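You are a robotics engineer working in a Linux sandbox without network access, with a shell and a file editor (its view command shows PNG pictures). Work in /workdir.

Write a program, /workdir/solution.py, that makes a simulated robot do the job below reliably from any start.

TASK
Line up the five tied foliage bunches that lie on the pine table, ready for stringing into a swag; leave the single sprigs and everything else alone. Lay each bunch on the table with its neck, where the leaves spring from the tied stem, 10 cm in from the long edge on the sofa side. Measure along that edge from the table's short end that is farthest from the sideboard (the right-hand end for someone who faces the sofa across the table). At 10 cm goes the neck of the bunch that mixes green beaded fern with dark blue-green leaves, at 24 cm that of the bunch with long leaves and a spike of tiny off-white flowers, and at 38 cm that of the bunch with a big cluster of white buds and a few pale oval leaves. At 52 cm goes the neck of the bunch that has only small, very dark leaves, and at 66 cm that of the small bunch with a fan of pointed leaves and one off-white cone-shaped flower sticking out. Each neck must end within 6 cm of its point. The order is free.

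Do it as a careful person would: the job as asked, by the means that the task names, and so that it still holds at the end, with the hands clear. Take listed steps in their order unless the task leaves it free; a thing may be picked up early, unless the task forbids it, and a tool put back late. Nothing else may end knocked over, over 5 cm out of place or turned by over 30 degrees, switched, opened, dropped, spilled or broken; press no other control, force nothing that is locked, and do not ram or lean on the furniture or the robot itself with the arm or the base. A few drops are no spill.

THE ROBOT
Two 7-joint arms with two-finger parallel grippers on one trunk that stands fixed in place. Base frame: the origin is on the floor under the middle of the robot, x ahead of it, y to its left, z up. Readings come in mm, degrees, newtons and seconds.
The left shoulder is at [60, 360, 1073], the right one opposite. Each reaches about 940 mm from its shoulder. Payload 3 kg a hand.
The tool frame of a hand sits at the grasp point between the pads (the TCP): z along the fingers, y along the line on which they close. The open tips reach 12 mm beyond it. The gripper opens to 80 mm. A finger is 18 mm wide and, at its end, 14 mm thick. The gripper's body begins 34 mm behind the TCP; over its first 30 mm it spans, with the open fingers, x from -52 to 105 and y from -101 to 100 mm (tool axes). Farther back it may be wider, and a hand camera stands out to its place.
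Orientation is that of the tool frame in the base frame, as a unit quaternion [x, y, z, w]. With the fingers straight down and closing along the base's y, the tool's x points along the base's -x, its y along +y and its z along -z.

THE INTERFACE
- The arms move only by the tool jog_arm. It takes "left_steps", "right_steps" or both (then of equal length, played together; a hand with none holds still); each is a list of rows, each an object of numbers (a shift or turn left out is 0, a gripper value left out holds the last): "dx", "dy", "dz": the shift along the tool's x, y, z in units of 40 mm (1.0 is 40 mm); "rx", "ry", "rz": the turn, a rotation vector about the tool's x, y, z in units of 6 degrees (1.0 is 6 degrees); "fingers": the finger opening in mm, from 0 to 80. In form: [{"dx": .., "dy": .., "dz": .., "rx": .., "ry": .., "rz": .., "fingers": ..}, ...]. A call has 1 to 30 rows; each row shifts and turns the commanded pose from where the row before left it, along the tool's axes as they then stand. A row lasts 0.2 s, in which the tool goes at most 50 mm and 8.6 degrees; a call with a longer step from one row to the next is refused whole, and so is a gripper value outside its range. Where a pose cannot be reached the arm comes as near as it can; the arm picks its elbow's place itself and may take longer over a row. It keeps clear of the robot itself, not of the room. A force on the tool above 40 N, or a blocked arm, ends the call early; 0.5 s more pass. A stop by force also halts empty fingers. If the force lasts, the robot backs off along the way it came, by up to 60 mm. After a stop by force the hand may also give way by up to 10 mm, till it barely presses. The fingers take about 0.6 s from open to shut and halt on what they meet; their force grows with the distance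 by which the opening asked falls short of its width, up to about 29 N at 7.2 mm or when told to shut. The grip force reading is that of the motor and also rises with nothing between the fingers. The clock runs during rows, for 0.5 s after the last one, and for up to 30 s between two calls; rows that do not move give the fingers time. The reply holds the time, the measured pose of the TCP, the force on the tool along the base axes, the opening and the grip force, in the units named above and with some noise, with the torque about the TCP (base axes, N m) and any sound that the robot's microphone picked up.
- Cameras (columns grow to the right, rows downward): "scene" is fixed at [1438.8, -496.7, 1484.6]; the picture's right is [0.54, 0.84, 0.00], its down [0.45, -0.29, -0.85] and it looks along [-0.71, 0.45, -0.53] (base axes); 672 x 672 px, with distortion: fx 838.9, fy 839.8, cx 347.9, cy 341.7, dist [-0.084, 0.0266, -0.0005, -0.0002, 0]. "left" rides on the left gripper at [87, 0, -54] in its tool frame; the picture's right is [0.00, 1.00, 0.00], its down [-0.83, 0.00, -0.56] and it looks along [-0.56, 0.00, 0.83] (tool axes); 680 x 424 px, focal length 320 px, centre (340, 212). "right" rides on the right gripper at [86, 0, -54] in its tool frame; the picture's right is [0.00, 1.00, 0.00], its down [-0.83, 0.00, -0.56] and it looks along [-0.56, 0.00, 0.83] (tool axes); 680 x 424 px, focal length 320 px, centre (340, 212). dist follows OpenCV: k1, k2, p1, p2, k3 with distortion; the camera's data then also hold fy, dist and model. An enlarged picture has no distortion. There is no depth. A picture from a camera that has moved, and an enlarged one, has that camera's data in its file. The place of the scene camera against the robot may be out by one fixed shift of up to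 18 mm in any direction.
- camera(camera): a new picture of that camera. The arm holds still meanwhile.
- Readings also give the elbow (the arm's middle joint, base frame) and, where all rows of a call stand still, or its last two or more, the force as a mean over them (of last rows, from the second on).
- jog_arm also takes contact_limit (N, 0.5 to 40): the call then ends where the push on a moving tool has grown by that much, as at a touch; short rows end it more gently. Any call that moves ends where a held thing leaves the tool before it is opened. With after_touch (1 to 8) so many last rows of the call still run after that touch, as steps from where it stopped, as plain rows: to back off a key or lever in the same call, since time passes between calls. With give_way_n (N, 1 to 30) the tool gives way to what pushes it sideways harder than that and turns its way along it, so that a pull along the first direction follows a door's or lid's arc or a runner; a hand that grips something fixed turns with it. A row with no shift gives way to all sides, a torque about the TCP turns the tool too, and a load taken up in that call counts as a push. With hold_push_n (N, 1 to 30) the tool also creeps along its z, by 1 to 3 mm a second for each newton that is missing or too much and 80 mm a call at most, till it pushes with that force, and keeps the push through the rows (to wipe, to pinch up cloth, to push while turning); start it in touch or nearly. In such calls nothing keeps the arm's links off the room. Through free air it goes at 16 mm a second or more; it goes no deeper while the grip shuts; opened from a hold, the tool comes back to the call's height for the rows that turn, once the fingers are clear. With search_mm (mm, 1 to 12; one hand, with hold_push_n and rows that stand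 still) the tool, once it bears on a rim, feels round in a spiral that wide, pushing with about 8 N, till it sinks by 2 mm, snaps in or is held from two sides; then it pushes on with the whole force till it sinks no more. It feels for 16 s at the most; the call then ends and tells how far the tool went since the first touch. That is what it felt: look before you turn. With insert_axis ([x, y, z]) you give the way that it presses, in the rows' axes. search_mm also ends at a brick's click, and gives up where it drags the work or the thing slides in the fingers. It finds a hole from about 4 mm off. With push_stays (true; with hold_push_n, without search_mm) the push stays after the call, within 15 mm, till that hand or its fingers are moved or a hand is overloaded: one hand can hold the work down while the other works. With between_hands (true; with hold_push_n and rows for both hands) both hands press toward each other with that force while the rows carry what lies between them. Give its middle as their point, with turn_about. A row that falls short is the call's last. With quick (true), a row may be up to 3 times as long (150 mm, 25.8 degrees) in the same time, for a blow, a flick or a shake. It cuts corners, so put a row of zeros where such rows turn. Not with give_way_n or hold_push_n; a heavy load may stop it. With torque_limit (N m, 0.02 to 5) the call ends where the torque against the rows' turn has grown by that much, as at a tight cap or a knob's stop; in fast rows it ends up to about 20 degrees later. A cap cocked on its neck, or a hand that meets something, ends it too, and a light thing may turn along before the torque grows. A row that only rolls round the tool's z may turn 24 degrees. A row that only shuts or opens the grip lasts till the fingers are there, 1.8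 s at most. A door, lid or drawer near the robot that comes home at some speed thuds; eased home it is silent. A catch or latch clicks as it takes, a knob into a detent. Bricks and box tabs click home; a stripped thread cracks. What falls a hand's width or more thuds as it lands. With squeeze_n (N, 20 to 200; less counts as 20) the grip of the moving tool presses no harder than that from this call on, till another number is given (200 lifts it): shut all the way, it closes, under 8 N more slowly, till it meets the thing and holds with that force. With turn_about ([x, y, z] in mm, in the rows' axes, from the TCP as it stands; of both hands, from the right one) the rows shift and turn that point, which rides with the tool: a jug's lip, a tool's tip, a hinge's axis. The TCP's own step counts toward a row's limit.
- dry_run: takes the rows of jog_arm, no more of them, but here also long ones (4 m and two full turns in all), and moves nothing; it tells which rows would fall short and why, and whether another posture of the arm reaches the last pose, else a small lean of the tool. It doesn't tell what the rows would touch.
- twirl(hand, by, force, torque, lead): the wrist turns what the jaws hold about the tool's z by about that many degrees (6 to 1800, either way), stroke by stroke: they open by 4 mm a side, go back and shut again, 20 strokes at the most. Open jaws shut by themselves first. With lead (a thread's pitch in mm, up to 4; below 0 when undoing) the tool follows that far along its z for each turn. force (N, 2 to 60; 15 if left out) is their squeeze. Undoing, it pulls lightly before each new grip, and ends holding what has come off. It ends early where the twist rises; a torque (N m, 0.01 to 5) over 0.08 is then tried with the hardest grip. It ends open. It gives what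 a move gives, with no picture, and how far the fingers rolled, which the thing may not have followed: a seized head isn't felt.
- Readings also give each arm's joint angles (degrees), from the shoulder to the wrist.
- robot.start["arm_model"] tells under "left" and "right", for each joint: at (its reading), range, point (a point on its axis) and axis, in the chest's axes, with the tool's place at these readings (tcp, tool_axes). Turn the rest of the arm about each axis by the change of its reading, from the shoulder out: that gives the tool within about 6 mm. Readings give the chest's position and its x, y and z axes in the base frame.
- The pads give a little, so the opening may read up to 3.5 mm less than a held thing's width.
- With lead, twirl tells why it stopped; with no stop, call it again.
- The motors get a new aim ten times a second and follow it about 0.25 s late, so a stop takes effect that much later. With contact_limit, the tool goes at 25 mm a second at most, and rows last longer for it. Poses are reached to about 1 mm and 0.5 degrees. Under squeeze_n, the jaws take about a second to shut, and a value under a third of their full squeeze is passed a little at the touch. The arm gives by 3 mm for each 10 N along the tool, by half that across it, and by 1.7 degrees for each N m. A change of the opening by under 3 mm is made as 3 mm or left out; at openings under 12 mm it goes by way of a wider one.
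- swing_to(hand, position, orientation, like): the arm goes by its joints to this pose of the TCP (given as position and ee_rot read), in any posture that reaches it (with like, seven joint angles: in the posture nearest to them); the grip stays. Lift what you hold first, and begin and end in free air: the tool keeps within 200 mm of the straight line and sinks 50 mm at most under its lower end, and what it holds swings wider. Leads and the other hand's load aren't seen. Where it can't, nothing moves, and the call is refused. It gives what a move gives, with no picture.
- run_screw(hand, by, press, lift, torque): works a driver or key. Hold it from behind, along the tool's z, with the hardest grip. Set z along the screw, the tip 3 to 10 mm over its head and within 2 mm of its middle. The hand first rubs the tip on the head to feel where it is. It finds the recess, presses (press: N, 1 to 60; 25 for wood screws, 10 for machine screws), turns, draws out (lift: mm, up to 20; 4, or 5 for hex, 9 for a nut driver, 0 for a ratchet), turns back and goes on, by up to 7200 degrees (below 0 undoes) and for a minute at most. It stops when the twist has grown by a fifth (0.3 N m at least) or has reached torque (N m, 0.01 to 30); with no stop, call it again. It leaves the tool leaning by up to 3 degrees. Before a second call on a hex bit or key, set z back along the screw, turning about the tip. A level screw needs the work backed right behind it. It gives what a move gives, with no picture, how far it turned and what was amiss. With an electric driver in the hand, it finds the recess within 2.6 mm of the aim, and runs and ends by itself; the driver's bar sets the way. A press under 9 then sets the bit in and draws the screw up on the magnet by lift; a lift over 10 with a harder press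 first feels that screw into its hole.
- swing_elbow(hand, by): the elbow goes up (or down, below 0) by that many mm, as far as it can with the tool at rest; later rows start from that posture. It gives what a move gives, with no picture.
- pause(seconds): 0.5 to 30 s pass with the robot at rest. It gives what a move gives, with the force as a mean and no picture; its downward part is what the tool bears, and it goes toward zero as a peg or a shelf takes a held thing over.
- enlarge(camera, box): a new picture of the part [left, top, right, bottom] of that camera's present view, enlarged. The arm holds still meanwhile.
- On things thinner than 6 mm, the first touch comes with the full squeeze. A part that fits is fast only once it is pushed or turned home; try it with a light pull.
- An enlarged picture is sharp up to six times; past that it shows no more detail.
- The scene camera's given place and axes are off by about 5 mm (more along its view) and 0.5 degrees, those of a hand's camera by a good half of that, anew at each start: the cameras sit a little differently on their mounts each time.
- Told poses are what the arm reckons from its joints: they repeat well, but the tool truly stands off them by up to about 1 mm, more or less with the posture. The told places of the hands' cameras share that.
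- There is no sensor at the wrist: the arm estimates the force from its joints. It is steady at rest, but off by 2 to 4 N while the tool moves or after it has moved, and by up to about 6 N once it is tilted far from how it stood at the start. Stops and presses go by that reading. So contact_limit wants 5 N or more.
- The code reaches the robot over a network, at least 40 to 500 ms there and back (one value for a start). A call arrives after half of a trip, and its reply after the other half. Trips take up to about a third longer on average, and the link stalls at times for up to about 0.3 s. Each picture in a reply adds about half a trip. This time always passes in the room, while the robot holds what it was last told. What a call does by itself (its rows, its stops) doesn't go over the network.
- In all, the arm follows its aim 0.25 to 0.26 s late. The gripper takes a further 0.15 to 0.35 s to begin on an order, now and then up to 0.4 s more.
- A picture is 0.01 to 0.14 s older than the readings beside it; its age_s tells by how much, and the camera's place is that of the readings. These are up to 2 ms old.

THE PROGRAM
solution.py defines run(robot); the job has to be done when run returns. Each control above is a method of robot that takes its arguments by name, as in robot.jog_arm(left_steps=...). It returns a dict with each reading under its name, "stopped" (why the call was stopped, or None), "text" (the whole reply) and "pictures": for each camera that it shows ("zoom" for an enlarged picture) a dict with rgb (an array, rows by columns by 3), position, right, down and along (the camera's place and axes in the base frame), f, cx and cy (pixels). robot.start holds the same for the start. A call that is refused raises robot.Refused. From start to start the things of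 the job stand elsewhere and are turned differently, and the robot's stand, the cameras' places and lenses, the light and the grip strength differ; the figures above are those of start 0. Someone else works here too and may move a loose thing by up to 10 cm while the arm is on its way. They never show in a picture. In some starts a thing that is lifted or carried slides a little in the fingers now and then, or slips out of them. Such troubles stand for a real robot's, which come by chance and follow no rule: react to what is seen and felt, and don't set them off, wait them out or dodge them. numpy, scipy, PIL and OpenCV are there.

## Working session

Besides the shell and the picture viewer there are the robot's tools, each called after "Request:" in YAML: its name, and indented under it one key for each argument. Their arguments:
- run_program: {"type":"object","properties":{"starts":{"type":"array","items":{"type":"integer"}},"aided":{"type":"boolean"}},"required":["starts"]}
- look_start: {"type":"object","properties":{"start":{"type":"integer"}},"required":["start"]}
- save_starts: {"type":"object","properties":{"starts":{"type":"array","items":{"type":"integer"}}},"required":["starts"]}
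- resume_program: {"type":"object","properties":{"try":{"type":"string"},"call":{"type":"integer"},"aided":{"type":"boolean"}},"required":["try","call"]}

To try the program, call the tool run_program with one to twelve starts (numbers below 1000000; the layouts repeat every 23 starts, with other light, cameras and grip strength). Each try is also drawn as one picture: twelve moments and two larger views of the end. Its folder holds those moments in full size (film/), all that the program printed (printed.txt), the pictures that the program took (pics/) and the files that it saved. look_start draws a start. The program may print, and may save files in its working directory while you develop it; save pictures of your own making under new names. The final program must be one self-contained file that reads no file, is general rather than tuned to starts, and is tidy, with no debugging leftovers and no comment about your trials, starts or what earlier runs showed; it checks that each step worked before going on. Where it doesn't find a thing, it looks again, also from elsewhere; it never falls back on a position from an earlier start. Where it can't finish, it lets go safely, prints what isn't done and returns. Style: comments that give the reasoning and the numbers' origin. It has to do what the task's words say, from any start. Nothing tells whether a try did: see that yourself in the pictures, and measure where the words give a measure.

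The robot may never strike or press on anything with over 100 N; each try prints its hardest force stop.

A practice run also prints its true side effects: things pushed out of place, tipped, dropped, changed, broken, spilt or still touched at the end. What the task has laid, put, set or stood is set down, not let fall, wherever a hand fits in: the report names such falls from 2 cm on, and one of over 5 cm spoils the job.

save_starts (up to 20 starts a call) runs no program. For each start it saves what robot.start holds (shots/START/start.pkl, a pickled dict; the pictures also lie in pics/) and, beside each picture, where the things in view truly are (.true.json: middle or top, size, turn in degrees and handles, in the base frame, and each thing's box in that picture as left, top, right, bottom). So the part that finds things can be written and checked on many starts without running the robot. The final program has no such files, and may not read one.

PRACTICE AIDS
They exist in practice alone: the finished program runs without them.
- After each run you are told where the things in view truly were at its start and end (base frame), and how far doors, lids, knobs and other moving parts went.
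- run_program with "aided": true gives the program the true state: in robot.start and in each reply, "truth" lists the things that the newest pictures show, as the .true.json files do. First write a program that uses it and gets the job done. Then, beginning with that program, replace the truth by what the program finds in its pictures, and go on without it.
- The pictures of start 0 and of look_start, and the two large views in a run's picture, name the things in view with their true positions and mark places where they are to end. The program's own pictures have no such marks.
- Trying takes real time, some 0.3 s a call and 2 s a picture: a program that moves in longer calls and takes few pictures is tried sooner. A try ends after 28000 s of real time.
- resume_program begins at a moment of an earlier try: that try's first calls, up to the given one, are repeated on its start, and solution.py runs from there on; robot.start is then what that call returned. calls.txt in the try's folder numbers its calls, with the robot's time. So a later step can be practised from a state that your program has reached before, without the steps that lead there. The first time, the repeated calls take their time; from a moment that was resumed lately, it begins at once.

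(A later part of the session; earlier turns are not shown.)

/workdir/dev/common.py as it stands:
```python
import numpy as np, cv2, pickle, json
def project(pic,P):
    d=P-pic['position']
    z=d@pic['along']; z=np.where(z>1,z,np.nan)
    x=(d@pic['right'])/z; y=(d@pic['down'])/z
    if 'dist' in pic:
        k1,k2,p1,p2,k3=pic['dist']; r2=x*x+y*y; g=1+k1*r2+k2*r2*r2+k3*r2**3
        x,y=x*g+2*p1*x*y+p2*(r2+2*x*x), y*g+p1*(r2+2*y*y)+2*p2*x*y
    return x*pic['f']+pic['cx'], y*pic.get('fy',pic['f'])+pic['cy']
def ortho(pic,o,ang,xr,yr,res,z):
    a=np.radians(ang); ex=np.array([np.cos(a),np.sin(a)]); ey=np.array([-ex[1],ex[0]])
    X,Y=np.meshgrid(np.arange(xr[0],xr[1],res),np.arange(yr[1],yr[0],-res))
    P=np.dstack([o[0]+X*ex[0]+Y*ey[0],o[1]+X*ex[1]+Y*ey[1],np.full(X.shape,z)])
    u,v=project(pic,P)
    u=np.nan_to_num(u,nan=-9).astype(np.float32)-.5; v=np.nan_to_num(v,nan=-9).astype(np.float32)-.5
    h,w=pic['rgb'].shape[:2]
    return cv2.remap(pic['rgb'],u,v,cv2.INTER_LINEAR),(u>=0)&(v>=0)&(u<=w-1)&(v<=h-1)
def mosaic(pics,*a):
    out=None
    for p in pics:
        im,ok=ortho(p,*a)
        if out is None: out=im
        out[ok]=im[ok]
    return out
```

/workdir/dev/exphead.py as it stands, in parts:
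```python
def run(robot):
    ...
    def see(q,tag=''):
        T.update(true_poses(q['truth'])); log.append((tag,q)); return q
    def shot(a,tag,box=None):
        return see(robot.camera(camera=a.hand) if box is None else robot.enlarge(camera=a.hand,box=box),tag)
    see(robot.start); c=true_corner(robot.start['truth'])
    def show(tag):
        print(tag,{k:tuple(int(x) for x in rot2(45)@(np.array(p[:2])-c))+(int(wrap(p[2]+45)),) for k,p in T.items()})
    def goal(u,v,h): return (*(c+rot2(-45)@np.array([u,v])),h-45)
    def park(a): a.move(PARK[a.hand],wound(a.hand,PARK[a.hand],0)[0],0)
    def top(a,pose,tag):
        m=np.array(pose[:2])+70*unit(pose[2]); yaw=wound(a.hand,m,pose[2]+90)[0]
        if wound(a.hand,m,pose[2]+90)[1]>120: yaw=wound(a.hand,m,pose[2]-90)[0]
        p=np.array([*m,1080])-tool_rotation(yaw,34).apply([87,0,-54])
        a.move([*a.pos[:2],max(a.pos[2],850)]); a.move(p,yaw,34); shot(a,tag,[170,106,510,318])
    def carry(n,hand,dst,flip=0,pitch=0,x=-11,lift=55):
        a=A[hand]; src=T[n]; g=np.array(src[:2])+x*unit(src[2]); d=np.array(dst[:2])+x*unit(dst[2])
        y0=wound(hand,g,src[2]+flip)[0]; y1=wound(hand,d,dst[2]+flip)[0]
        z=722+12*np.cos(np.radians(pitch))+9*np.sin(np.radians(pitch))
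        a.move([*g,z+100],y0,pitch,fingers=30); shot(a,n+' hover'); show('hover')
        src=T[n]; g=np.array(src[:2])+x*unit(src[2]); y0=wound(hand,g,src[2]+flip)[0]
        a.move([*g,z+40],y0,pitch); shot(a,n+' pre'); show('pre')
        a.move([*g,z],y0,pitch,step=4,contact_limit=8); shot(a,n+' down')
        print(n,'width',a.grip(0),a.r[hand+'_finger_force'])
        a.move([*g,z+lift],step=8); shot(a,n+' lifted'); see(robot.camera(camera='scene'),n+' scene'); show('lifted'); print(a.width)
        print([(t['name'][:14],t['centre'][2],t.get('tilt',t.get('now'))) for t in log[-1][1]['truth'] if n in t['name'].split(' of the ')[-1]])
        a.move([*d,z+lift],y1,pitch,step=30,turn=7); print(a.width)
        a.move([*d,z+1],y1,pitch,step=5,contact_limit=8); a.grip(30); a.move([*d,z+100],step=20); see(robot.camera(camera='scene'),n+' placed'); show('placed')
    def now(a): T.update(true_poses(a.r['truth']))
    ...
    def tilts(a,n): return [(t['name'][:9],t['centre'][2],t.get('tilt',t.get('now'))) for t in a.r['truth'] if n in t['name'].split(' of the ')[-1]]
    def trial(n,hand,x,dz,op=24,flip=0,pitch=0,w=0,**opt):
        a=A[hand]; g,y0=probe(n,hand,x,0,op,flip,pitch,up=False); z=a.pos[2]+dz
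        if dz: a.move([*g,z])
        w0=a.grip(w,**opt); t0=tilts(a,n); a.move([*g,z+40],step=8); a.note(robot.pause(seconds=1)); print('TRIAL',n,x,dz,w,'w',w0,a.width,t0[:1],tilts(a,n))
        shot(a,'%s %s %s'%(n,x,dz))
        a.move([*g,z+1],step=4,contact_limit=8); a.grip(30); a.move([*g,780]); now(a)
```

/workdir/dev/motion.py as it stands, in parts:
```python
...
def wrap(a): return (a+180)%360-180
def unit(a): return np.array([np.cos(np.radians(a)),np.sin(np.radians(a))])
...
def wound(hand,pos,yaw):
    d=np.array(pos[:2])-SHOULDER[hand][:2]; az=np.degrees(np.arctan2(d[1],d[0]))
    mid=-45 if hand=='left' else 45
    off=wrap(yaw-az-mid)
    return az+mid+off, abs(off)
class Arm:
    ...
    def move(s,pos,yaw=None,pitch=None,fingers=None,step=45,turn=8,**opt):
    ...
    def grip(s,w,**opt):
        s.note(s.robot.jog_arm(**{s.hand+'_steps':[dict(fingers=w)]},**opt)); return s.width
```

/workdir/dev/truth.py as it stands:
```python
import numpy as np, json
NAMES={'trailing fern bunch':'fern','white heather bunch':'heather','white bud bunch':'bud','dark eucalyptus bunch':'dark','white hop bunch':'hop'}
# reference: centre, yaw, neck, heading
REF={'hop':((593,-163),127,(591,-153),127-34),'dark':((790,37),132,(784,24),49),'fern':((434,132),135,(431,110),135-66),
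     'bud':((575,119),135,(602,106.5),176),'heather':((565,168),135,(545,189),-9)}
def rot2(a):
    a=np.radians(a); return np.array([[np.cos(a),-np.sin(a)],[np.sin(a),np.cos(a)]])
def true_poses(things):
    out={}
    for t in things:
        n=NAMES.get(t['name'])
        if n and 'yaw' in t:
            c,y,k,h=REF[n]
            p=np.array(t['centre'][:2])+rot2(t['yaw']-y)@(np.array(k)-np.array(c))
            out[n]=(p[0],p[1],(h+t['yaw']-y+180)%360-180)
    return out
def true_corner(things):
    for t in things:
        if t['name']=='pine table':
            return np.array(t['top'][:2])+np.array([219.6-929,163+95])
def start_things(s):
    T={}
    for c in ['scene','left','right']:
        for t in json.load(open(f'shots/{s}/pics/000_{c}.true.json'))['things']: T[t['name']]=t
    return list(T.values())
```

Request:
run_program:
  starts: [17]
  aided: true

```text
start 17: the program ran to its end; ended at 104 s after 78 calls; force stops 0; side effects: none; picture: runs/006_start17/film.png
truly, at the start (base frame, mm): white hop bunch middle [604.0, -194.0, 725.0], turned 135.0 degrees; pine table top [964.0, -130.0, 720.0], turned 135.0 degrees; dark eucalyptus bunch middle [767.0, -6.0, 734.0], turned 120.0 degrees; white bud bunch middle [610.0, 84.0, 729.0], turned 136.0 degrees; trailing fern bunch middle [424.0, 184.0, 724.0], turned 132.0 degrees; white heather bunch middle [601.0, 133.0, 727.0], turned 135.0 degrees; willow leaf spray of the white hop bunch middle [613.0, -136.0, 730.0], turned to -0.0 degrees (shut 0.0, open 30.0); main spray of the white hop bunch middle [618.0, -140.0, 724.0], turned to 0.4 degrees (shut 0.0, open 30.0); white hop spray of the white hop bunch middle [555.0, -118.0, 732.0], turned to -1.0 degrees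 (shut 0.0, open 30.0); sage leaf spray of the white bud bunch middle [574.0, 116.0, 736.0], turned to -0.3 degrees (shut 0.0, open 30.0); leaf rosette of the white heather bunch middle [614.0, 124.0, 730.0], turned to -0.8 degrees (shut 0.0, open 30.0); main spray of the trailing fern bunch middle [487.0, 259.0, 724.0], turned to 1.2 degrees (shut 0.0, open 30.0); bead fern spray of the trailing fern bunch middle [468.0, 250.0, 728.0], turned to -0.4 degrees (shut 0.0, open 30.0); short piece of twine middle [583.0, -73.0, 721.0]; willow leaf spray of the white heather bunch middle [685.0, 131.0, 728.0], turned to -0.2 degrees (shut 0.0, open 30.0); dark eucalyptus spray of the trailing fern bunch middle [433.0, 259.0, 732.0], turned to 1.2 degrees (shut 0.0, open 30.0)
truly, at the end (base frame, mm): white hop bunch middle [607.0, -184.0, 725.0], turned 144.0 degrees; pine table top [964.0, -130.0, 720.0], turned 135.0 degrees; dark eucalyptus bunch middle [767.0, -6.0, 734.0], turned 120.0 degrees; white bud bunch middle [606.0, 81.0, 728.0], turned 133.0 degrees; trailing fern bunch middle [424.0, 184.0, 724.0], turned 132.0 degrees; white heather bunch middle [602.0, 134.0, 727.0], turned 138.0 degrees; main spray of the white heather bunch middle [691.0, 97.0, 729.0], turned to -0.3 degrees (shut 0.0, open 30.0); leaf rosette of the white heather bunch middle [615.0, 126.0, 729.0], turned to -2.0 degrees (shut 0.0, open 30.0); willow leaf spray of the white heather bunch middle [686.0, 134.0, 728.0], turned to -0.2 degrees (shut 0.0, open 30.0); white bud spray of the white bud bunch middle [559.0, 67.0, 740.0], turned to -4.4 degrees (shut 0.0, open 30.0); sage leaf spray of the white bud bunch middle [572.0, 115.0, 736.0], turned to 0.4 degrees (shut 0.0, open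 30.0); main spray of the white bud bunch middle [514.0, 100.0, 730.0], turned to 0.6 degrees (shut 0.0, open 30.0); short piece of twine middle [583.0, -72.0, 721.0]; dark eucalyptus spray of the dark eucalyptus bunch middle [807.0, 15.0, 736.0], turned to -2.0 degrees (shut 0.0, open 30.0); main spray of the dark eucalyptus bunch middle [834.0, 34.0, 729.0], turned to 0.0 degrees (shut 0.0, open 30.0); willow leaf spray of the white hop bunch middle [605.0, -124.0, 730.0], turned to -0.2 degrees (shut 0.0, open 30.0)
truly, parts that move: willow leaf spray of the white hop bunch turns from 0 (shut) to 30 (open) degrees: -0 at the start, -2.3 to 6.3 on the way, -0.2 at the end; main spray of the white hop bunch turns from 0 (shut) to 30 (open) degrees: 0.4 at the start, -1.5 to 16.4 on the way, 0.3 at the end; white hop spray of the white hop bunch turns from 0 (shut) to 30 (open) degrees: -1 at the start, -5.1 to -0.7 on the way, -0.8 at the end; sage leaf spray of the white bud bunch turns from 0 (shut) to 30 (open) degrees: -0.3 at the start, -0.3 to 5.3 on the way, 0.4 at the end; leaf rosette of the white heather bunch turns from 0 (shut) to 30 (open) degrees: -0.8 at the start, -3.1 to -0.8 on the way, -2 at the end; main spray of the trailing fern bunch turns from 0 (shut) to 30 (open) degrees: 1.2 at the start, 1.2 to 1.2 on the way, 1.2 at the end; bead fern spray of the trailing fern bunch turns from 0 (shut) to 30 (open) degrees: -0.4 at the start, -0.4 to -0.4 on the way, -0.4 at the end; willow leaf spray of the white heather bunch turns from 0 (shut) to 30 (open) degrees: -0.2 at the start, -1.3 to -0.2 on the way, -0.2 at the end
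PROBE hop -11 0 24 z 734.6 [ 601. -184.  101.]
  MOVE right [ 603. -195.  775.] 101 0 -> [ 601.9 -195.8  749.7] 101 0 stretch 487 [1.5, 1.0, 1.3] stopped in row 3 (right hand): the held thing left the tool;
TRIAL hop -11 0 0 w 3.5 0.0 [('white hop', 725.0, 2)] [('white hop', 725.0, 1), ('main spra', 724.0, 0.5), ('willow le', 730.0, -0.1), ('white hop', 732.0, -0.8)]
PROBE hop -15 0 24 z 734.7 [ 602. -182.  102.]
  MOVE right [ 606. -197.  775.] 102 0 -> [ 605.4 -197.1  746.6] 102 0 stretch 489 [0.5, 1.0, -2.0] stopped in row 2 (right hand): the held thing left the tool;
TRIAL hop -15 0 0 w 2.0 0.0 [('white hop', 724.0, 3)] [('white hop', 725.0, 1), ('main spra', 724.0, 0.3), ('willow le', 730.0, -0.2), ('white hop', 732.0, -0.9)]
PROBE hop -19 0 24 z 734.5 [ 603. -180.  103.]
TRIAL hop -19 0 0 w 5.9 5.9 [('white hop', 724.0, 4)] [('white hop', 761.0, 4), ('main spra', 762.0, -1.1), ('willow le', 768.0, -2.1), ('white hop', 773.0, -2.6)]
PROBE hop -7 0 24 z 734.5 [ 605. -179.  106.]
TRIAL hop -7 0 0 w 7.8 5.5 [('white hop', 727.0, 10)] [('white hop', 759.0, 38), ('main spra', 750.0, 8.6), ('willow le', 753.0, -2.1), ('white hop', 780.0, -4.8)]
PROBE hop -15 0 24 z 734.4 [ 602. -176.  111.]
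  MOVE right [ 607. -190.  776.] 111 0 -> [ 606.  -189.5  749.1] 111 0 stretch 493 [0.0, 1.2, -0.9] stopped in row 3 (right hand): the held thing left the tool;
TRIAL hop -15 1.5 0 w 3.5 0.0 [('white hop', 724.0, 3)] [('white hop', 725.0, 0), ('main spra', 725.0, 0.4), ('willow le', 730.0, -0.2), ('white hop', 732.0, -0.8)]
PROBE bud -11 0 20 z 749.0 [637.  72. 177.]
PROBE bud -11 3 20 z 748.0 [637.  72. 177.]
PROBE bud -5 3 20 z 743.6 [636.  72. 177.]
PROBE bud 0 2 22 z 744.5 [635.  71. 177.]
PROBE bud -18 4 20 z 740.5 [633.  68. 174.]
```

```bash
cd /workdir && python3 - <<'E'
import sys; sys.path.insert(0,'dev')
from common import *
from truth import *
L=pickle.load(open('runs/006_start17/log.pkl','rb'))
print([k for k,_ in L]); L=dict(L)
g=lambda k:list(L[k]['pictures'].values())[0]
c=lambda k:cv2.resize(g(k)['rgb'][224:424,230:450],None,fx=2,fy=2,interpolation=cv2.INTER_CUBIC)
ims=[c('hop -19 0'),c('hop -7 0')]
for n in('hop','bud'):
    p=true_poses(L[n+' top']['truth'])[n]
    im,_=ortho(g(n+' top'),p[:2],p[2],(-55,55),(-50,50),.25,725 if n=='hop' else 731); cv2.drawMarker(im,(220,200),(255,0,0),0,400,1); ims.append(im[:400,:440])
cv2.imwrite('dev/a.png',np.hstack(ims)[:,:,::-1])
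E
```

```text
['', 'hop top', 'hop -11 0', 'hop -15 0', 'hop -19 0', 'hop -7 0', 'hop -15 1.5', 'bud top']
```

View /workdir/dev/a.png

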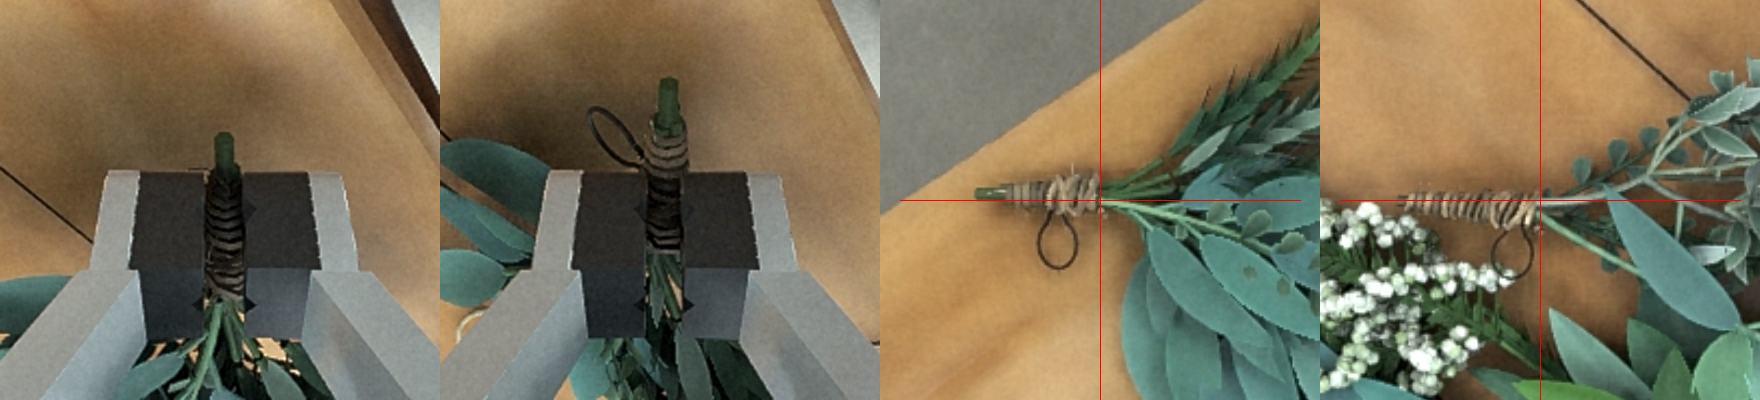

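```bash
cd /workdir && cat > dev/e.py <<'E'
    L,R=A['left'],A['right']
    park(L)
    for op in (0,24,40):
        R.move([700,-200,745],100,0,fingers=op); R.grip(op); R.move([700,-200,726],step=2,contact_limit=7); print('table',op,R.pos,R.r['right_force'])
    R.move([700,-200,800],fingers=50); R.grip(50); shot(R,'finger',[380,290,500,400])
    for x,dz,op in [(-11,0,40),(-15,0,40),(-19,0,40),(-11,-1.5,40),(-15,-1.5,40),(-19,-1.5,40),(-15,-3,40),(-15,-3,24)]: trial('hop','right',x,dz,op)
    pickle.dump(log,open('log.pkl','wb'))
E
cat dev/truth.py dev/motion.py dev/exphead.py dev/e.py > solution.py
```

```text
(no output)
```

Request:
run_program:
  starts: [21]
  aided: true

```text
start 21: the program ran to its end; ended at 140 s after 98 calls; force stops 3, the hardest at 40 N; side effects: none; picture: runs/007_start21/film.png
truly, at the start (base frame, mm): white hop bunch middle [634.0, -132.0, 725.0], turned 172.0 degrees; pine table top [964.0, -130.0, 720.0], turned 135.0 degrees; dark eucalyptus bunch middle [757.0, 33.0, 734.0], turned 94.0 degrees; white bud bunch middle [610.0, 84.0, 729.0], turned 135.0 degrees; trailing fern bunch middle [469.0, 97.0, 724.0], turned 135.0 degrees; white heather bunch middle [601.0, 133.0, 727.0], turned 135.0 degrees; white hop spray of the white hop bunch middle [549.0, -101.0, 732.0], turned to -0.7 degrees (shut 0.0, open 30.0); main spray of the trailing fern bunch middle [528.0, 175.0, 724.0], turned to 1.3 degrees (shut 0.0, open 30.0); leaf rosette of the white heather bunch middle [614.0, 124.0, 730.0], turned to -0.8 degrees (shut 0.0, open 30.0); willow leaf spray of the white hop bunch middle [605.0, -80.0, 730.0], turned to -0.4 degrees (shut 0.0, open 30.0); willow leaf spray of the white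 heather bunch middle [685.0, 131.0, 728.0], turned to -0.2 degrees (shut 0.0, open 30.0); sage leaf spray of the white bud bunch middle [574.0, 116.0, 736.0], turned to 0.4 degrees (shut 0.0, open 30.0); bead fern spray of the trailing fern bunch middle [509.0, 165.0, 728.0], turned to -0.4 degrees (shut 0.0, open 30.0); short piece of twine middle [583.0, -73.0, 721.0]; main spray of the white hop bunch middle [613.0, -81.0, 725.0], turned to 0.5 degrees (shut 0.0, open 30.0); dark eucalyptus spray of the trailing fern bunch middle [474.0, 173.0, 732.0], turned to 1.3 degrees (shut 0.0, open 30.0)
truly, at the end (base frame, mm): white hop bunch middle [596.0, -144.0, 725.0], turned 154.0 degrees; pine table top [964.0, -130.0, 720.0], turned 135.0 degrees; dark eucalyptus bunch middle [757.0, 33.0, 734.0], turned 94.0 degrees; white bud bunch middle [610.0, 84.0, 729.0], turned 135.0 degrees; trailing fern bunch middle [469.0, 97.0, 724.0], turned 135.0 degrees; white heather bunch middle [601.0, 133.0, 727.0], turned 135.0 degrees; willow leaf spray of the white hop bunch middle [585.0, -86.0, 730.0], turned to -0.4 degrees (shut 0.0, open 30.0); main spray of the white hop bunch middle [592.0, -88.0, 725.0], turned to 0.6 degrees (shut 0.0, open 30.0); short piece of twine middle [587.0, -62.0, 721.0]; white hop spray of the white hop bunch middle [525.0, -87.0, 732.0], turned to -0.5 degrees (shut 0.0, open 30.0); white bud spray of the white bud bunch middle [563.0, 67.0, 738.0], turned to -4.8 degrees (shut 0.0, open 30.0); main spray of the white heather bunch middle [687.0, 91.0, 729.0], turned to -0.3 degrees (shut 0.0, open 30.0); main spray of the white bud bunch middle [518.0, 100.0, 731.0], turned to 3.7 degrees (shut 0.0, open 30.0); sage leaf spray of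 the white bud bunch middle [574.0, 116.0, 736.0], turned to 0.4 degrees (shut 0.0, open 30.0); twine offcut middle [851.0, -67.0, 721.0]; leaf rosette of the white heather bunch middle [614.0, 124.0, 730.0], turned to -0.8 degrees (shut 0.0, open 30.0)
truly, parts that move: white hop spray of the white hop bunch turns from 0 (shut) to 30 (open) degrees: -0.7 at the start, -2.3 to -0.5 on the way, -0.5 at the end; main spray of the trailing fern bunch turns from 0 (shut) to 30 (open) degrees: 1.3 at the start, 1.3 to 1.3 on the way, 1.3 at the end; leaf rosette of the white heather bunch turns from 0 (shut) to 30 (open) degrees: -0.8 at the start, -0.8 to -0.8 on the way, -0.8 at the end; willow leaf spray of the white hop bunch turns from 0 (shut) to 30 (open) degrees: -0.4 at the start, -2.4 to 4.4 on the way, -0.4 at the end; willow leaf spray of the white heather bunch turns from 0 (shut) to 30 (open) degrees: -0.2 at the start, -0.2 to -0.2 on the way, -0.2 at the end; sage leaf spray of the white bud bunch turns from 0 (shut) to 30 (open) degrees: 0.4 at the start, 0.4 to 0.4 on the way, 0.4 at the end; bead fern spray of the trailing fern bunch turns from 0 (shut) to 30 (open) degrees: -0.4 at the start, -0.4 to -0.4 on the way, -0.4 at the end; main spray of the white hop bunch turns from 0 (shut) to 30 (open) degrees: 0.5 at the start, -1.2 to 8.7 on the way, 0.6 at the end
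table 0 [ 699.5 -199.6  732.5] [0.5, 1.0, 0.8]
table 24 [ 700.4 -199.9  732.6] [-0.4, 1.2, 0.4]
table 40 [ 700.3 -199.8  732.6] [-0.2, 1.3, 0.4]
PROBE hop -11 0 40 z 732.8 [ 626. -126.  138.]
TRIAL hop -11 0 0 w 20.9 20.9 [('white hop', 725.0, 0)] [('white hop', 763.0, 1), ('main spra', 762.0, -1.1), ('willow le', 767.0, -2.1), ('white hop', 768.0, -2.3)]
PROBE hop -15 0 40 z 732.6 [ 621. -130.  135.]
TRIAL hop -15 0 0 w 20.8 20.8 [('white hop', 725.0, 2)] [('white hop', 763.0, 2), ('main spra', 761.0, -1.1), ('willow le', 767.0, -2.1), ('white hop', 770.0, -2.2)]
PROBE hop -19 0 40 z 732.6 [ 615. -134.  133.]
TRIAL hop -19 0 0 w 21.0 20.9 [('white hop', 725.0, 0)] [('white hop', 764.0, 1), ('main spra', 762.0, -1.1), ('willow le', 767.0, -2.1), ('white hop', 769.0, -2.3)]
PROBE hop -11 0 40 z 732.7 [ 608. -137.  130.]
  MOVE right [ 615. -146.  771.] 130 0 -> [ 615.  -144.7  767.2] 130 0 stretch 516 [-0.3, 0.2, -1.2] 
TRIAL hop -11 -1.5 0 w 16.2 33.6 [('white hop', 726.0, 7)] [('white hop', 725.0, 1), ('willow le', 730.0, -0.2), ('main spra', 725.0, 0.6), ('white hop', 732.0, -0.6)]
PROBE hop -15 0 40 z 732.7 [ 606. -138.  127.]
TRIAL hop -15 -1.5 0 w 24.2 28.2 [('white hop', 725.0, 1)] [('white hop', 725.0, 1), ('main spra', 725.0, 0.5), ('willow le', 730.0, -0.3), ('white hop', 732.0, -0.7)]
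PROBE hop -19 0 40 z 732.5 [ 600. -140.  123.]
  MOVE right [ 611. -156.  771.] 123 0 -> [ 609.2 -156.5  767.2] 123 0 stretch 508 [0.4, 0.4, 0.4] 
TRIAL hop -19 -1.5 0 w 4.6 4.4 [('white hop', 725.0, 2)] [('white hop', 760.0, 2), ('main spra', 759.0, -1.1), ('willow le', 764.0, -2.1), ('white hop', 767.0, -2.3)]
PROBE hop -15 0 40 z 732.6 [ 596. -134.  124.]
  MOVE right [ 605. -147.  770.] 124 0 -> [ 603.  -147.4  765.8] 124 0 stretch 506 [0.0, 0.6, -1.0] 
TRIAL hop -15 -3 0 w 21.0 20.9 [('white hop', 725.0, 1)] [('white hop', 758.0, 1), ('main spra', 757.0, -1.1), ('willow le', 762.0, -2.1), ('white hop', 764.0, -2.2)]
PROBE hop -15 0 24 z 734.7 [ 590. -137.  120.]
  MOVE right [ 596. -150.  772.] 121 0 -> [ 594.6 -150.1  742.3] 121 0 stretch 497 [-0.1, -0.2, -0.3] stopped in row 2 (right hand): the held thing left the tool;
TRIAL hop -15 -3 0 w 2.0 0.0 [('white hop', 724.0, 3)] [('white hop', 725.0, 0), ('main spra', 725.0, 0.2), ('willow le', 730.0, -0.6), ('white hop', 732.0, -0.8)]
```

```bash
cd /workdir && python3 - <<'E'
import sys; sys.path.insert(0,'dev')
from common import *
from truth import *
L=pickle.load(open('runs/007_start21/log.pkl','rb'))
L=dict(L)
g=lambda k:list(L[k]['pictures'].values())[0]
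c=lambda k:cv2.resize(g(k)['rgb'][224:424,230:450],(466,424),interpolation=cv2.INTER_CUBIC)
ims=[g('finger')['rgb'],c('hop -15 0'),c('hop -19 -1.5')]
cv2.imwrite('dev/a.png',np.hstack(ims)[:,:,::-1])
E
```

```text
(no output)
```

View /workdir/dev/a.png

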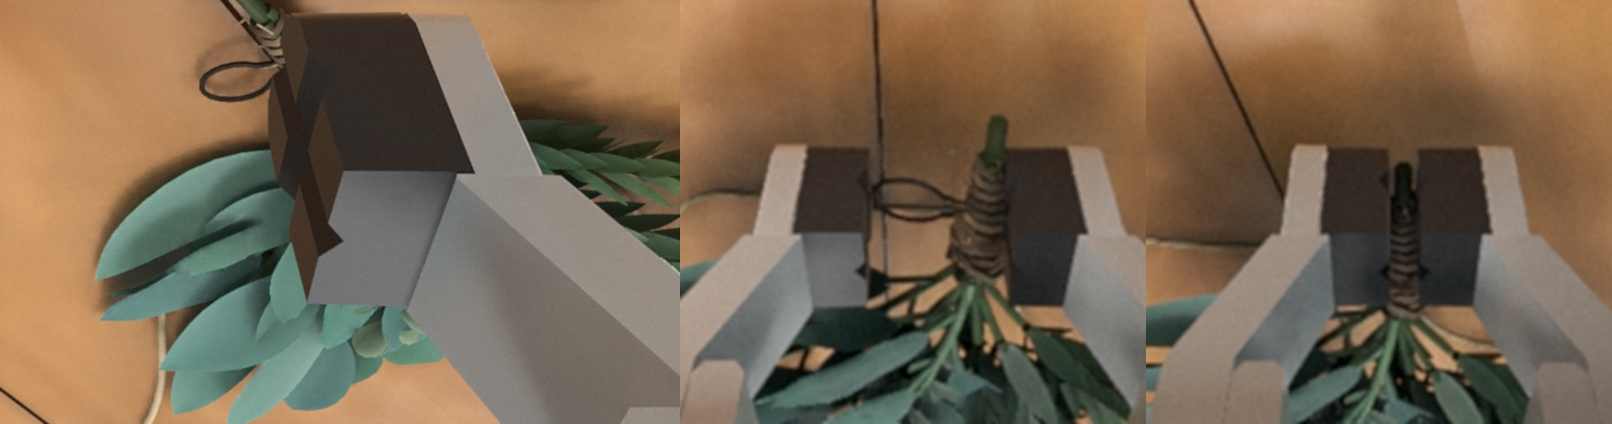

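```bash
cd /workdir && cat > dev/e.py <<'E'
    L,R=A['left'],A['right']
    park(L); top(R,T['hop'],'hop top')
    trial('hop','right',-25,0.3,24); trial('hop','right',-27,1,24)
    carry('hop','right',goal(660,100,90),x=-25)
    top(R,T['bud'],'bud top0')
    b=T['bud']; P=lambda x,y:np.array(b[:2])+x*unit(b[2])+y*unit(b[2]+90); yaw=wound('right',b,b[2])[0]
    R.move([*P(-50,30),770],yaw,0,fingers=0); R.move([*P(-50,30),735.5],step=4,contact_limit=7); print(R.pos)
    R.move([*P(-50,-22),735.5],step=5,contact_limit=8); R.move([*P(-50,-17),735.5]); R.move([*P(-50,-17),800]); now(R); show('swept')
    top(R,T['bud'],'bud top1')
    trial('bud','right',-24,0.3,24)
    top(R,T['bud'],'bud top2')
    carry('bud','right',goal(450,100,100),x=-24)
    top(R,T['bud'],'bud top3'); park(R)
    top(L,T['fern'],'fern top0')
    trial('fern','left',-22,0.3,24); trial('fern','left',-6,0.3,44)
    carry('fern','left',goal(100,100,90),x=-22); top(L,T['fern'],'fern top')
    top(L,T['heather'],'heather top')
    trial('heather','left',-20,0.3,24); trial('heather','left',-5,0.3,50);trial('heather','left',-20,0.3,24)
    trial('dark','left',-27,0.3,24); trial('dark','left',-10,0.3,44)
    park(L)
    pickle.dump(log,open('log.pkl','wb'))
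E
sed -i "s/z=722+12/z=721+12/; s/show('hover')/pass/; s/show('pre')/pass/; s/show('lifted'); //; s/see(robot.camera(camera='scene'),n+' scene')/see(a.r)/; s/see(robot.camera(camera='scene'),n+' placed')/see(a.r)/" dev/exphead.py
cat dev/truth.py dev/motion.py dev/exphead.py dev/e.py > solution.py
```

```text
(no output)
```

Request:
run_program:
  starts: [21]
  aided: true

```text
start 21: the program ran to its end; ended at 274 s after 182 calls; force stops 0; side effects: none; picture: runs/008_start21/film.png
truly, at the start (base frame, mm): white hop bunch middle [634.0, -132.0, 725.0], turned 172.0 degrees; pine table top [964.0, -130.0, 720.0], turned 135.0 degrees; dark eucalyptus bunch middle [757.0, 33.0, 734.0], turned 94.0 degrees; white bud bunch middle [610.0, 84.0, 729.0], turned 135.0 degrees; trailing fern bunch middle [469.0, 97.0, 724.0], turned 135.0 degrees; white heather bunch middle [601.0, 133.0, 727.0], turned 135.0 degrees; white hop spray of the white hop bunch middle [549.0, -101.0, 732.0], turned to -0.7 degrees (shut 0.0, open 30.0); main spray of the trailing fern bunch middle [528.0, 175.0, 724.0], turned to 1.3 degrees (shut 0.0, open 30.0); leaf rosette of the white heather bunch middle [614.0, 124.0, 730.0], turned to -0.8 degrees (shut 0.0, open 30.0); willow leaf spray of the white hop bunch middle [605.0, -80.0, 730.0], turned to -0.4 degrees (shut 0.0, open 30.0); willow leaf spray of the white heather bunch middle [685.0, 131.0, 728.0], turned to -0.2 degrees (shut 0.0, open 30.0); sage leaf spray of the white bud bunch middle [574.0, 116.0, 736.0], turned to 0.4 degrees (shut 0.0, open 30.0); bead fern spray of the trailing fern bunch middle [509.0, 165.0, 728.0], turned to -0.4 degrees (shut 0.0, open 30.0); short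 piece of twine middle [583.0, -73.0, 721.0]; main spray of the white hop bunch middle [613.0, -81.0, 725.0], turned to 0.5 degrees (shut 0.0, open 30.0); dark eucalyptus spray of the trailing fern bunch middle [474.0, 173.0, 732.0], turned to 1.3 degrees (shut 0.0, open 30.0)
truly, at the end (base frame, mm): white hop bunch middle [702.0, -177.0, 725.0], turned 139.0 degrees; pine table top [964.0, -130.0, 720.0], turned 135.0 degrees; dark eucalyptus bunch middle [757.0, 37.0, 734.0], turned 88.0 degrees; white bud bunch middle [677.0, -107.0, 741.0], turned 35.0 degrees; trailing fern bunch middle [399.0, 150.0, 724.0], turned 104.0 degrees; white heather bunch middle [606.0, 138.0, 727.0], turned 154.0 degrees
truly, parts that move: white hop spray of the white hop bunch turns from 0 (shut) to 30 (open) degrees: -0.7 at the start, -2.3 to -0.6 on the way, -1 at the end; main spray of the trailing fern bunch turns from 0 (shut) to 30 (open) degrees: 1.3 at the start, -7.3 to 7.2 on the way, 1 at the end; leaf rosette of the white heather bunch turns from 0 (shut) to 30 (open) degrees: -0.8 at the start, -2.3 to -0.8 on the way, -1.2 at the end; willow leaf spray of the white hop bunch turns from 0 (shut) to 30 (open) degrees: -0.4 at the start, -2.1 to 0.7 on the way, -0.1 at the end; willow leaf spray of the white heather bunch turns from 0 (shut) to 30 (open) degrees: -0.2 at the start, -5.6 to 0.2 on the way, -0.2 at the end; sage leaf spray of the white bud bunch turns from 0 (shut) to 30 (open) degrees: 0.4 at the start, -2.2 to 4.8 on the way, 2.6 at the end; bead fern spray of the trailing fern bunch turns from 0 (shut) to 30 (open) degrees: -0.4 at the start, -2.9 to 2 on the way, -0.5 at the end; main spray of the white hop bunch turns from 0 (shut) to 30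 (open) degrees: 0.5 at the start, -1.2 to 1.4 on the way, 0.5 at the end
eather': (212, 249, 36)}
[685.4  37.7 735.2]
swept {'hop': (521, 103, 147), 'dark': (418, 274, 56), 'bud': (306, 234, -136), 'fern': (186, 112, 114), 'heather': (203, 250, 48)}
PROBE bud -24 0 24 z 732.8 [637.  77. 179.]
TRIAL bud -24 0.3 0 w 4.1 3.8 [('white bud', 738.0, 22)] [('white bud', 777.0, 24), ('sage leaf', 799.0, -1.0), ('white bud', 784.0, -4.0), ('main spra', 791.0, -1.0)]
bud width 4.0 37.0
4.0
[('white bud bunc', 796.0, 28), ('sage leaf spra', 823.0, -0.5), ('white bud spra', 808.0, -3.6), ('main spray of ', 820.0, -0.7)]
4.0
placed {'hop': (521, 105, 150), 'dark': (417, 275, 55), 'bud': (458, 109, 110), 'fern': (186, 110, 114), 'heather': (203, 250, 48)}
PROBE fern -22 0 24 z 732.4 [465.  74.  69.]
TRIAL fern -22 0.3 0 w 4.2 4.2 [('trailing ', 724.0, 1)] [('trailing ', 762.0, 5), ('dark euca', 753.0, -5.3), ('bead fern', 756.0, -2.8), ('main spra', 746.0, -7.3)]
PROBE fern -6 0 44 z 740.5 [466.  76.  67.]
TRIAL fern -6 0.3 0 w 0.0 0.0 [('trailing ', 724.0, 1)] [('trailing ', 724.0, 1), ('dark euca', 732.0, 1.4), ('bead fern', 728.0, -0.3), ('main spra', 724.0, 1.5)]
fern width 4.8 37.0
4.6
[('trailing fern ', 772.0, 14), ('dark eucalyptu', 758.0, -2.4), ('bead fern spra', 753.0, -2.9), ('main spray of ', 743.0, -4.1)]
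4.7
placed {'hop': (521, 105, 150), 'dark': (416, 276, 54), 'bud': (476, 98, 119), 'fern': (98, 99, 87), 'heather': (208, 246, 50)}
PROBE heather -20 0 24 z 735.3 [577. 155.   5.]
TRIAL heather -20 0.3 0 w 8.6 8.6 [('white hea', 727.0, 0)] [('white hea', 767.0, 0), ('leaf rose', 769.0, -1.2), ('willow le', 758.0, -5.4), ('main spra', 767.0, -1.6)]
PROBE heather -5 0 50 z 734.2 [577. 154.   4.]
  MOVE left [572. 154. 774.] 4 0 -> [571.1 155.9 770.1] 4 0 stretch 472 [0.4, 0.8, -1.5] 
TRIAL heather -5 0.3 0 w 11.0 11.0 [('white hea', 735.0, 13)] [('white hea', 766.0, 13), ('leaf rose', 771.0, -1.0), ('willow le', 760.0, -5.4), ('main spra', 778.0, -1.6)]
PROBE heather -20 0 24 z 735.4 [578. 151.  10.]
TRIAL heather -20 0.3 0 w 8.4 8.4 [('white hea', 727.0, 0)] [('white hea', 766.0, 1), ('leaf rose', 769.0, -1.2), ('willow le', 757.0, -5.6), ('main spra', 766.0, -1.6)]
PROBE dark -27 0 24 z 748.6 [745.  28.  10.]
TRIAL dark -27 0.3 0 w 0.0 0.0 [('dark euca', 734.0, 0)] [('dark euca', 734.0, 0), ('dark euca', 736.0, -2.0), ('main spra', 729.0, -0.0)]
PROBE dark -10 0 44 z 746.6 [745.  28.  10.]
TRIAL dark -10 0.3 0 w 0.0 0.0 [('dark euca', 734.0, 0)] [('dark euca', 734.0, 0), ('dark euca', 736.0, -2.0), ('main spra', 729.0, -0.0)]
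```

```bash
cd /workdir && head -12 runs/008_start21/printed.txt | cut -c1-220; python3 - <<'E'
import sys; sys.path.insert(0,'dev')
from common import *
from truth import *
L=pickle.load(open('runs/008_start21/log.pkl','rb'))
L=dict(L)
g=lambda k:list(L[k]['pictures'].values())[0]
c=lambda k:cv2.resize(g(k)['rgb'],None,fx=.7,fy=.7,interpolation=cv2.INTER_AREA)
ks=['bud top1','bud -24 0.3','bud top2','bud lifted','bud top3','heather top','dark -27 0.3','fern lifted','heather -20 0.3']
ims=[c(k) for k in ks]
cv2.imwrite('dev/a.png',np.vstack([np.hstack(ims[i:i+3]) for i in (0,3,6)])[:,:,::-1])
E
```

```text
PROBE hop -25 0 24 z 732.6 [ 625. -126.  139.]
TRIAL hop -25 0.3 0 w 4.6 4.6 [('white hop', 725.0, 0)] [('white hop', 765.0, 0), ('main spra', 764.0, -1.1), ('willow le', 769.0, -2.1), ('white hop', 769.0, -2.3)]
PROBE hop -27 0 24 z 732.6 [ 625. -125.  139.]
TRIAL hop -27 1 0 w 4.3 4.3 [('white hop', 725.0, 0)] [('white hop', 765.0, 0), ('main spra', 763.0, -1.1), ('willow le', 768.0, -2.1), ('white hop', 769.0, -2.3)]
hop width 4.4 37.4
4.4
[('white hop bunc', 779.0, 0), ('main spray of ', 778.0, -1.1), ('willow leaf sp', 783.0, -2.0), ('white hop spra', 784.0, -2.3)]
  MOVE right [ 774. -286.  788.] 45 0 -> [ 715.6 -220.2  787.2] 88 0 stretch 634 [1.4, 0.8, 0.7] stopped in row 8 (right hand): the held thing left the tool;
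0.0
placed {'hop': (521, 103, 147), 'dark': (418, 274, 56), 'bud': (310, 230, -139), 'fern': (186, 112, 114), 'heather': (212, 249, 36)}
[685.4  37.7 735.2]
swept {'hop': (521, 103, 147), 'dark': (418, 274, 56), 'bud': (306, 234, -136), 'fern': (186, 112, 114), 'heather': (203, 250, 48)}
```

View /workdir/dev/a.png

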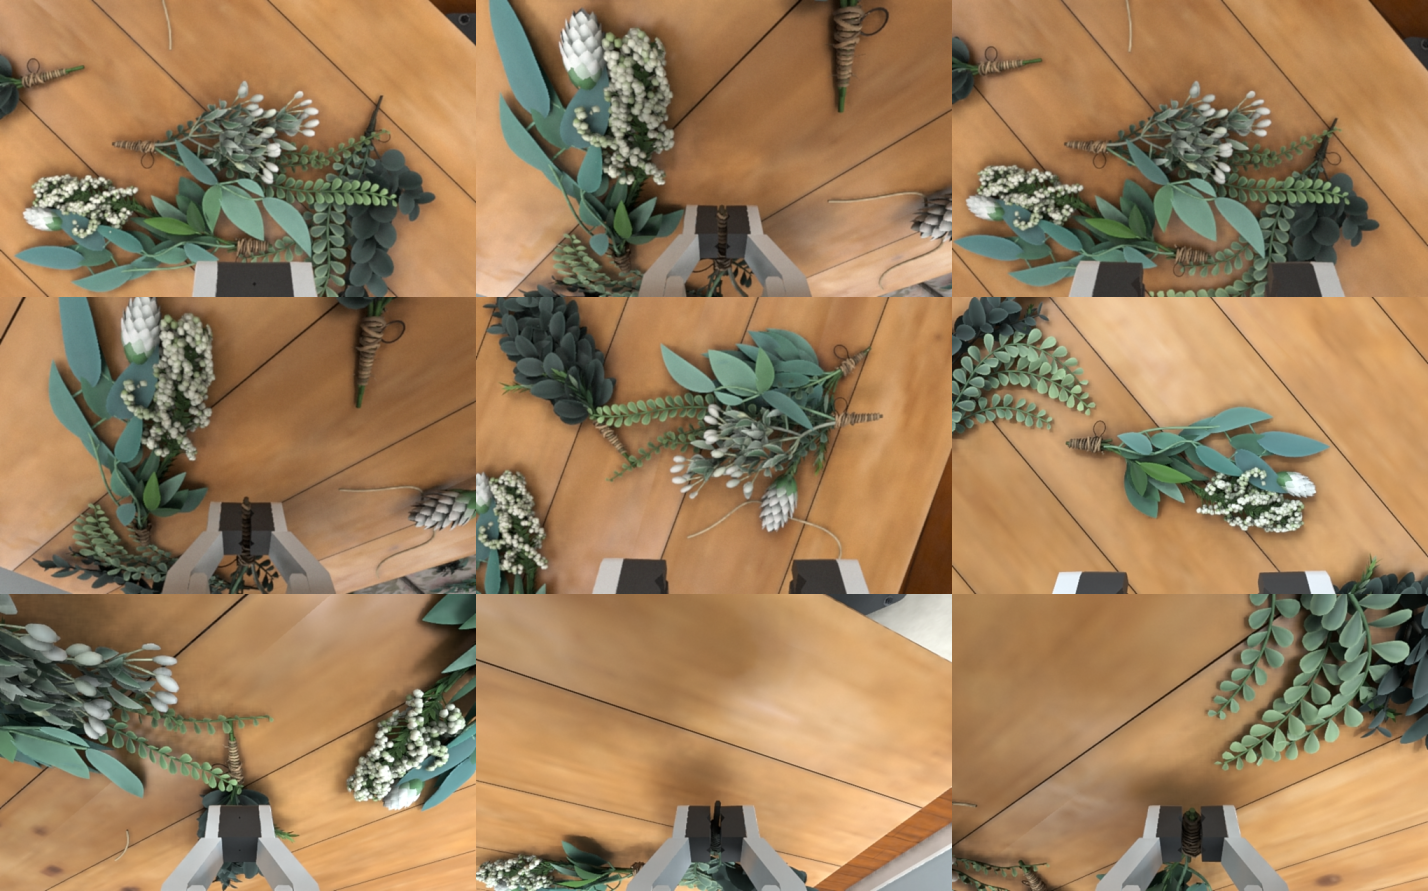

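```bash
cd /workdir && cat >> dev/exphead.py <<'E'
    LOOP=dict(hop=-1,dark=-1,fern=1,bud=-1,heather=1)
    def test(n,hand,x,op,y=0,dz=0.3,flip=0,pitch=0,home=None,**opt):
        a=A[hand]; now(a); src=T[n]; home=home or src
        at=lambda s:np.array(s[:2])+x*unit(s[2])+y*LOOP[n]*unit(s[2]+90)
        g=at(src); y0=wound(hand,g,src[2]+flip)[0]; zt=720.3+12*np.cos(np.radians(pitch))+9*np.sin(np.radians(pitch))
        a.move([*g,775],y0,pitch,fingers=op); a.move([*g,750],y0,pitch)
        a.move([*g,zt+dz-(1.5 if dz<1 else 0)],y0,pitch,step=2.5,contact_limit=7); z=a.pos[2]
        w0=a.grip(0,**opt); t0=tilts(a,n); a.move([*g,z+45],step=9); t1=tilts(a,n); w1=a.width
        if a.width>1.5:
            a.move([*(g+[20,0]),z+45],y0+28,step=30,turn=7); t2=tilts(a,n); w2=a.width
            g=at(home); y0=y0+wrap(home[2]-src[2]); a.move([*g,z+45],y0,step=30,turn=7)
        else: t2=t1; w2=0
        f=lambda t:[v for k,_,v in t if isinstance(v,int)][:1]
        print('%s x%d op%d dz%.1f p%d: z %.1f w %.1f %.1f %.1f %.1f tilt'%(n,x,op,dz,pitch,z-zt,w0,w1,w2,a.width),f(t0),f(t1),f(t2),[int(v-720) for _,v,_ in sorted(t2)])
        a.move([*g,z+1],step=5,contact_limit=8); a.grip(max(24,a.width+14)); a.move([*g,780]); now(a)
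    def sweep():
        R=A['right']; b=T['bud']; P=lambda x,y:np.array(b[:2])+x*unit(b[2])+y*unit(b[2]+90); yaw=wound('right',b,b[2])[0]
        R.move([*P(-50,30),770],yaw,0,fingers=0); R.move([*P(-50,30),735.5],step=4,contact_limit=7)
        R.move([*P(-50,-22),735.5],step=5,contact_limit=8); R.move([*P(-50,-17),735.5]); R.move([*P(-50,-17),800]); now(R)
    L,R=A['left'],A['right']
E
cat > dev/e.py <<'E'
    park(L); see(robot.camera(camera='scene'))
    carry('hop','right',goal(680,70,90),x=-25)
    carry('dark','right',goal(540,130,60),x=-27,flip=180,pitch=12)
    sweep(); carry('bud','right',goal(420,60,100),x=-24); see(robot.camera(camera='scene')); show('ready')
    C=[(-24,22,0,.3),(-20,22,0,.3),(-16,22,0,.3),(-16,42,5,.3),(-12,42,5,.3),(-8,42,5,.3),(-12,42,5,3),(-12,22,0,.3)]
    for n,h in (('hop','right'),('bud','right'),('dark','right'),('fern','left'),('heather','left')):
        if n=='fern': park(R)
        home=T[n]
        for x,op,y,dz in C: test(n,h,x,op,y,dz,home=home)
        A[h].move([*A[h].pos[:2],850])
E
sed -i "s/    def show(tag):/    def show(tag):\n        if tag=='placed': return/" dev/exphead.py
cat dev/truth.py dev/motion.py dev/exphead.py dev/e.py > solution.py
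```

```text
(no output)
```

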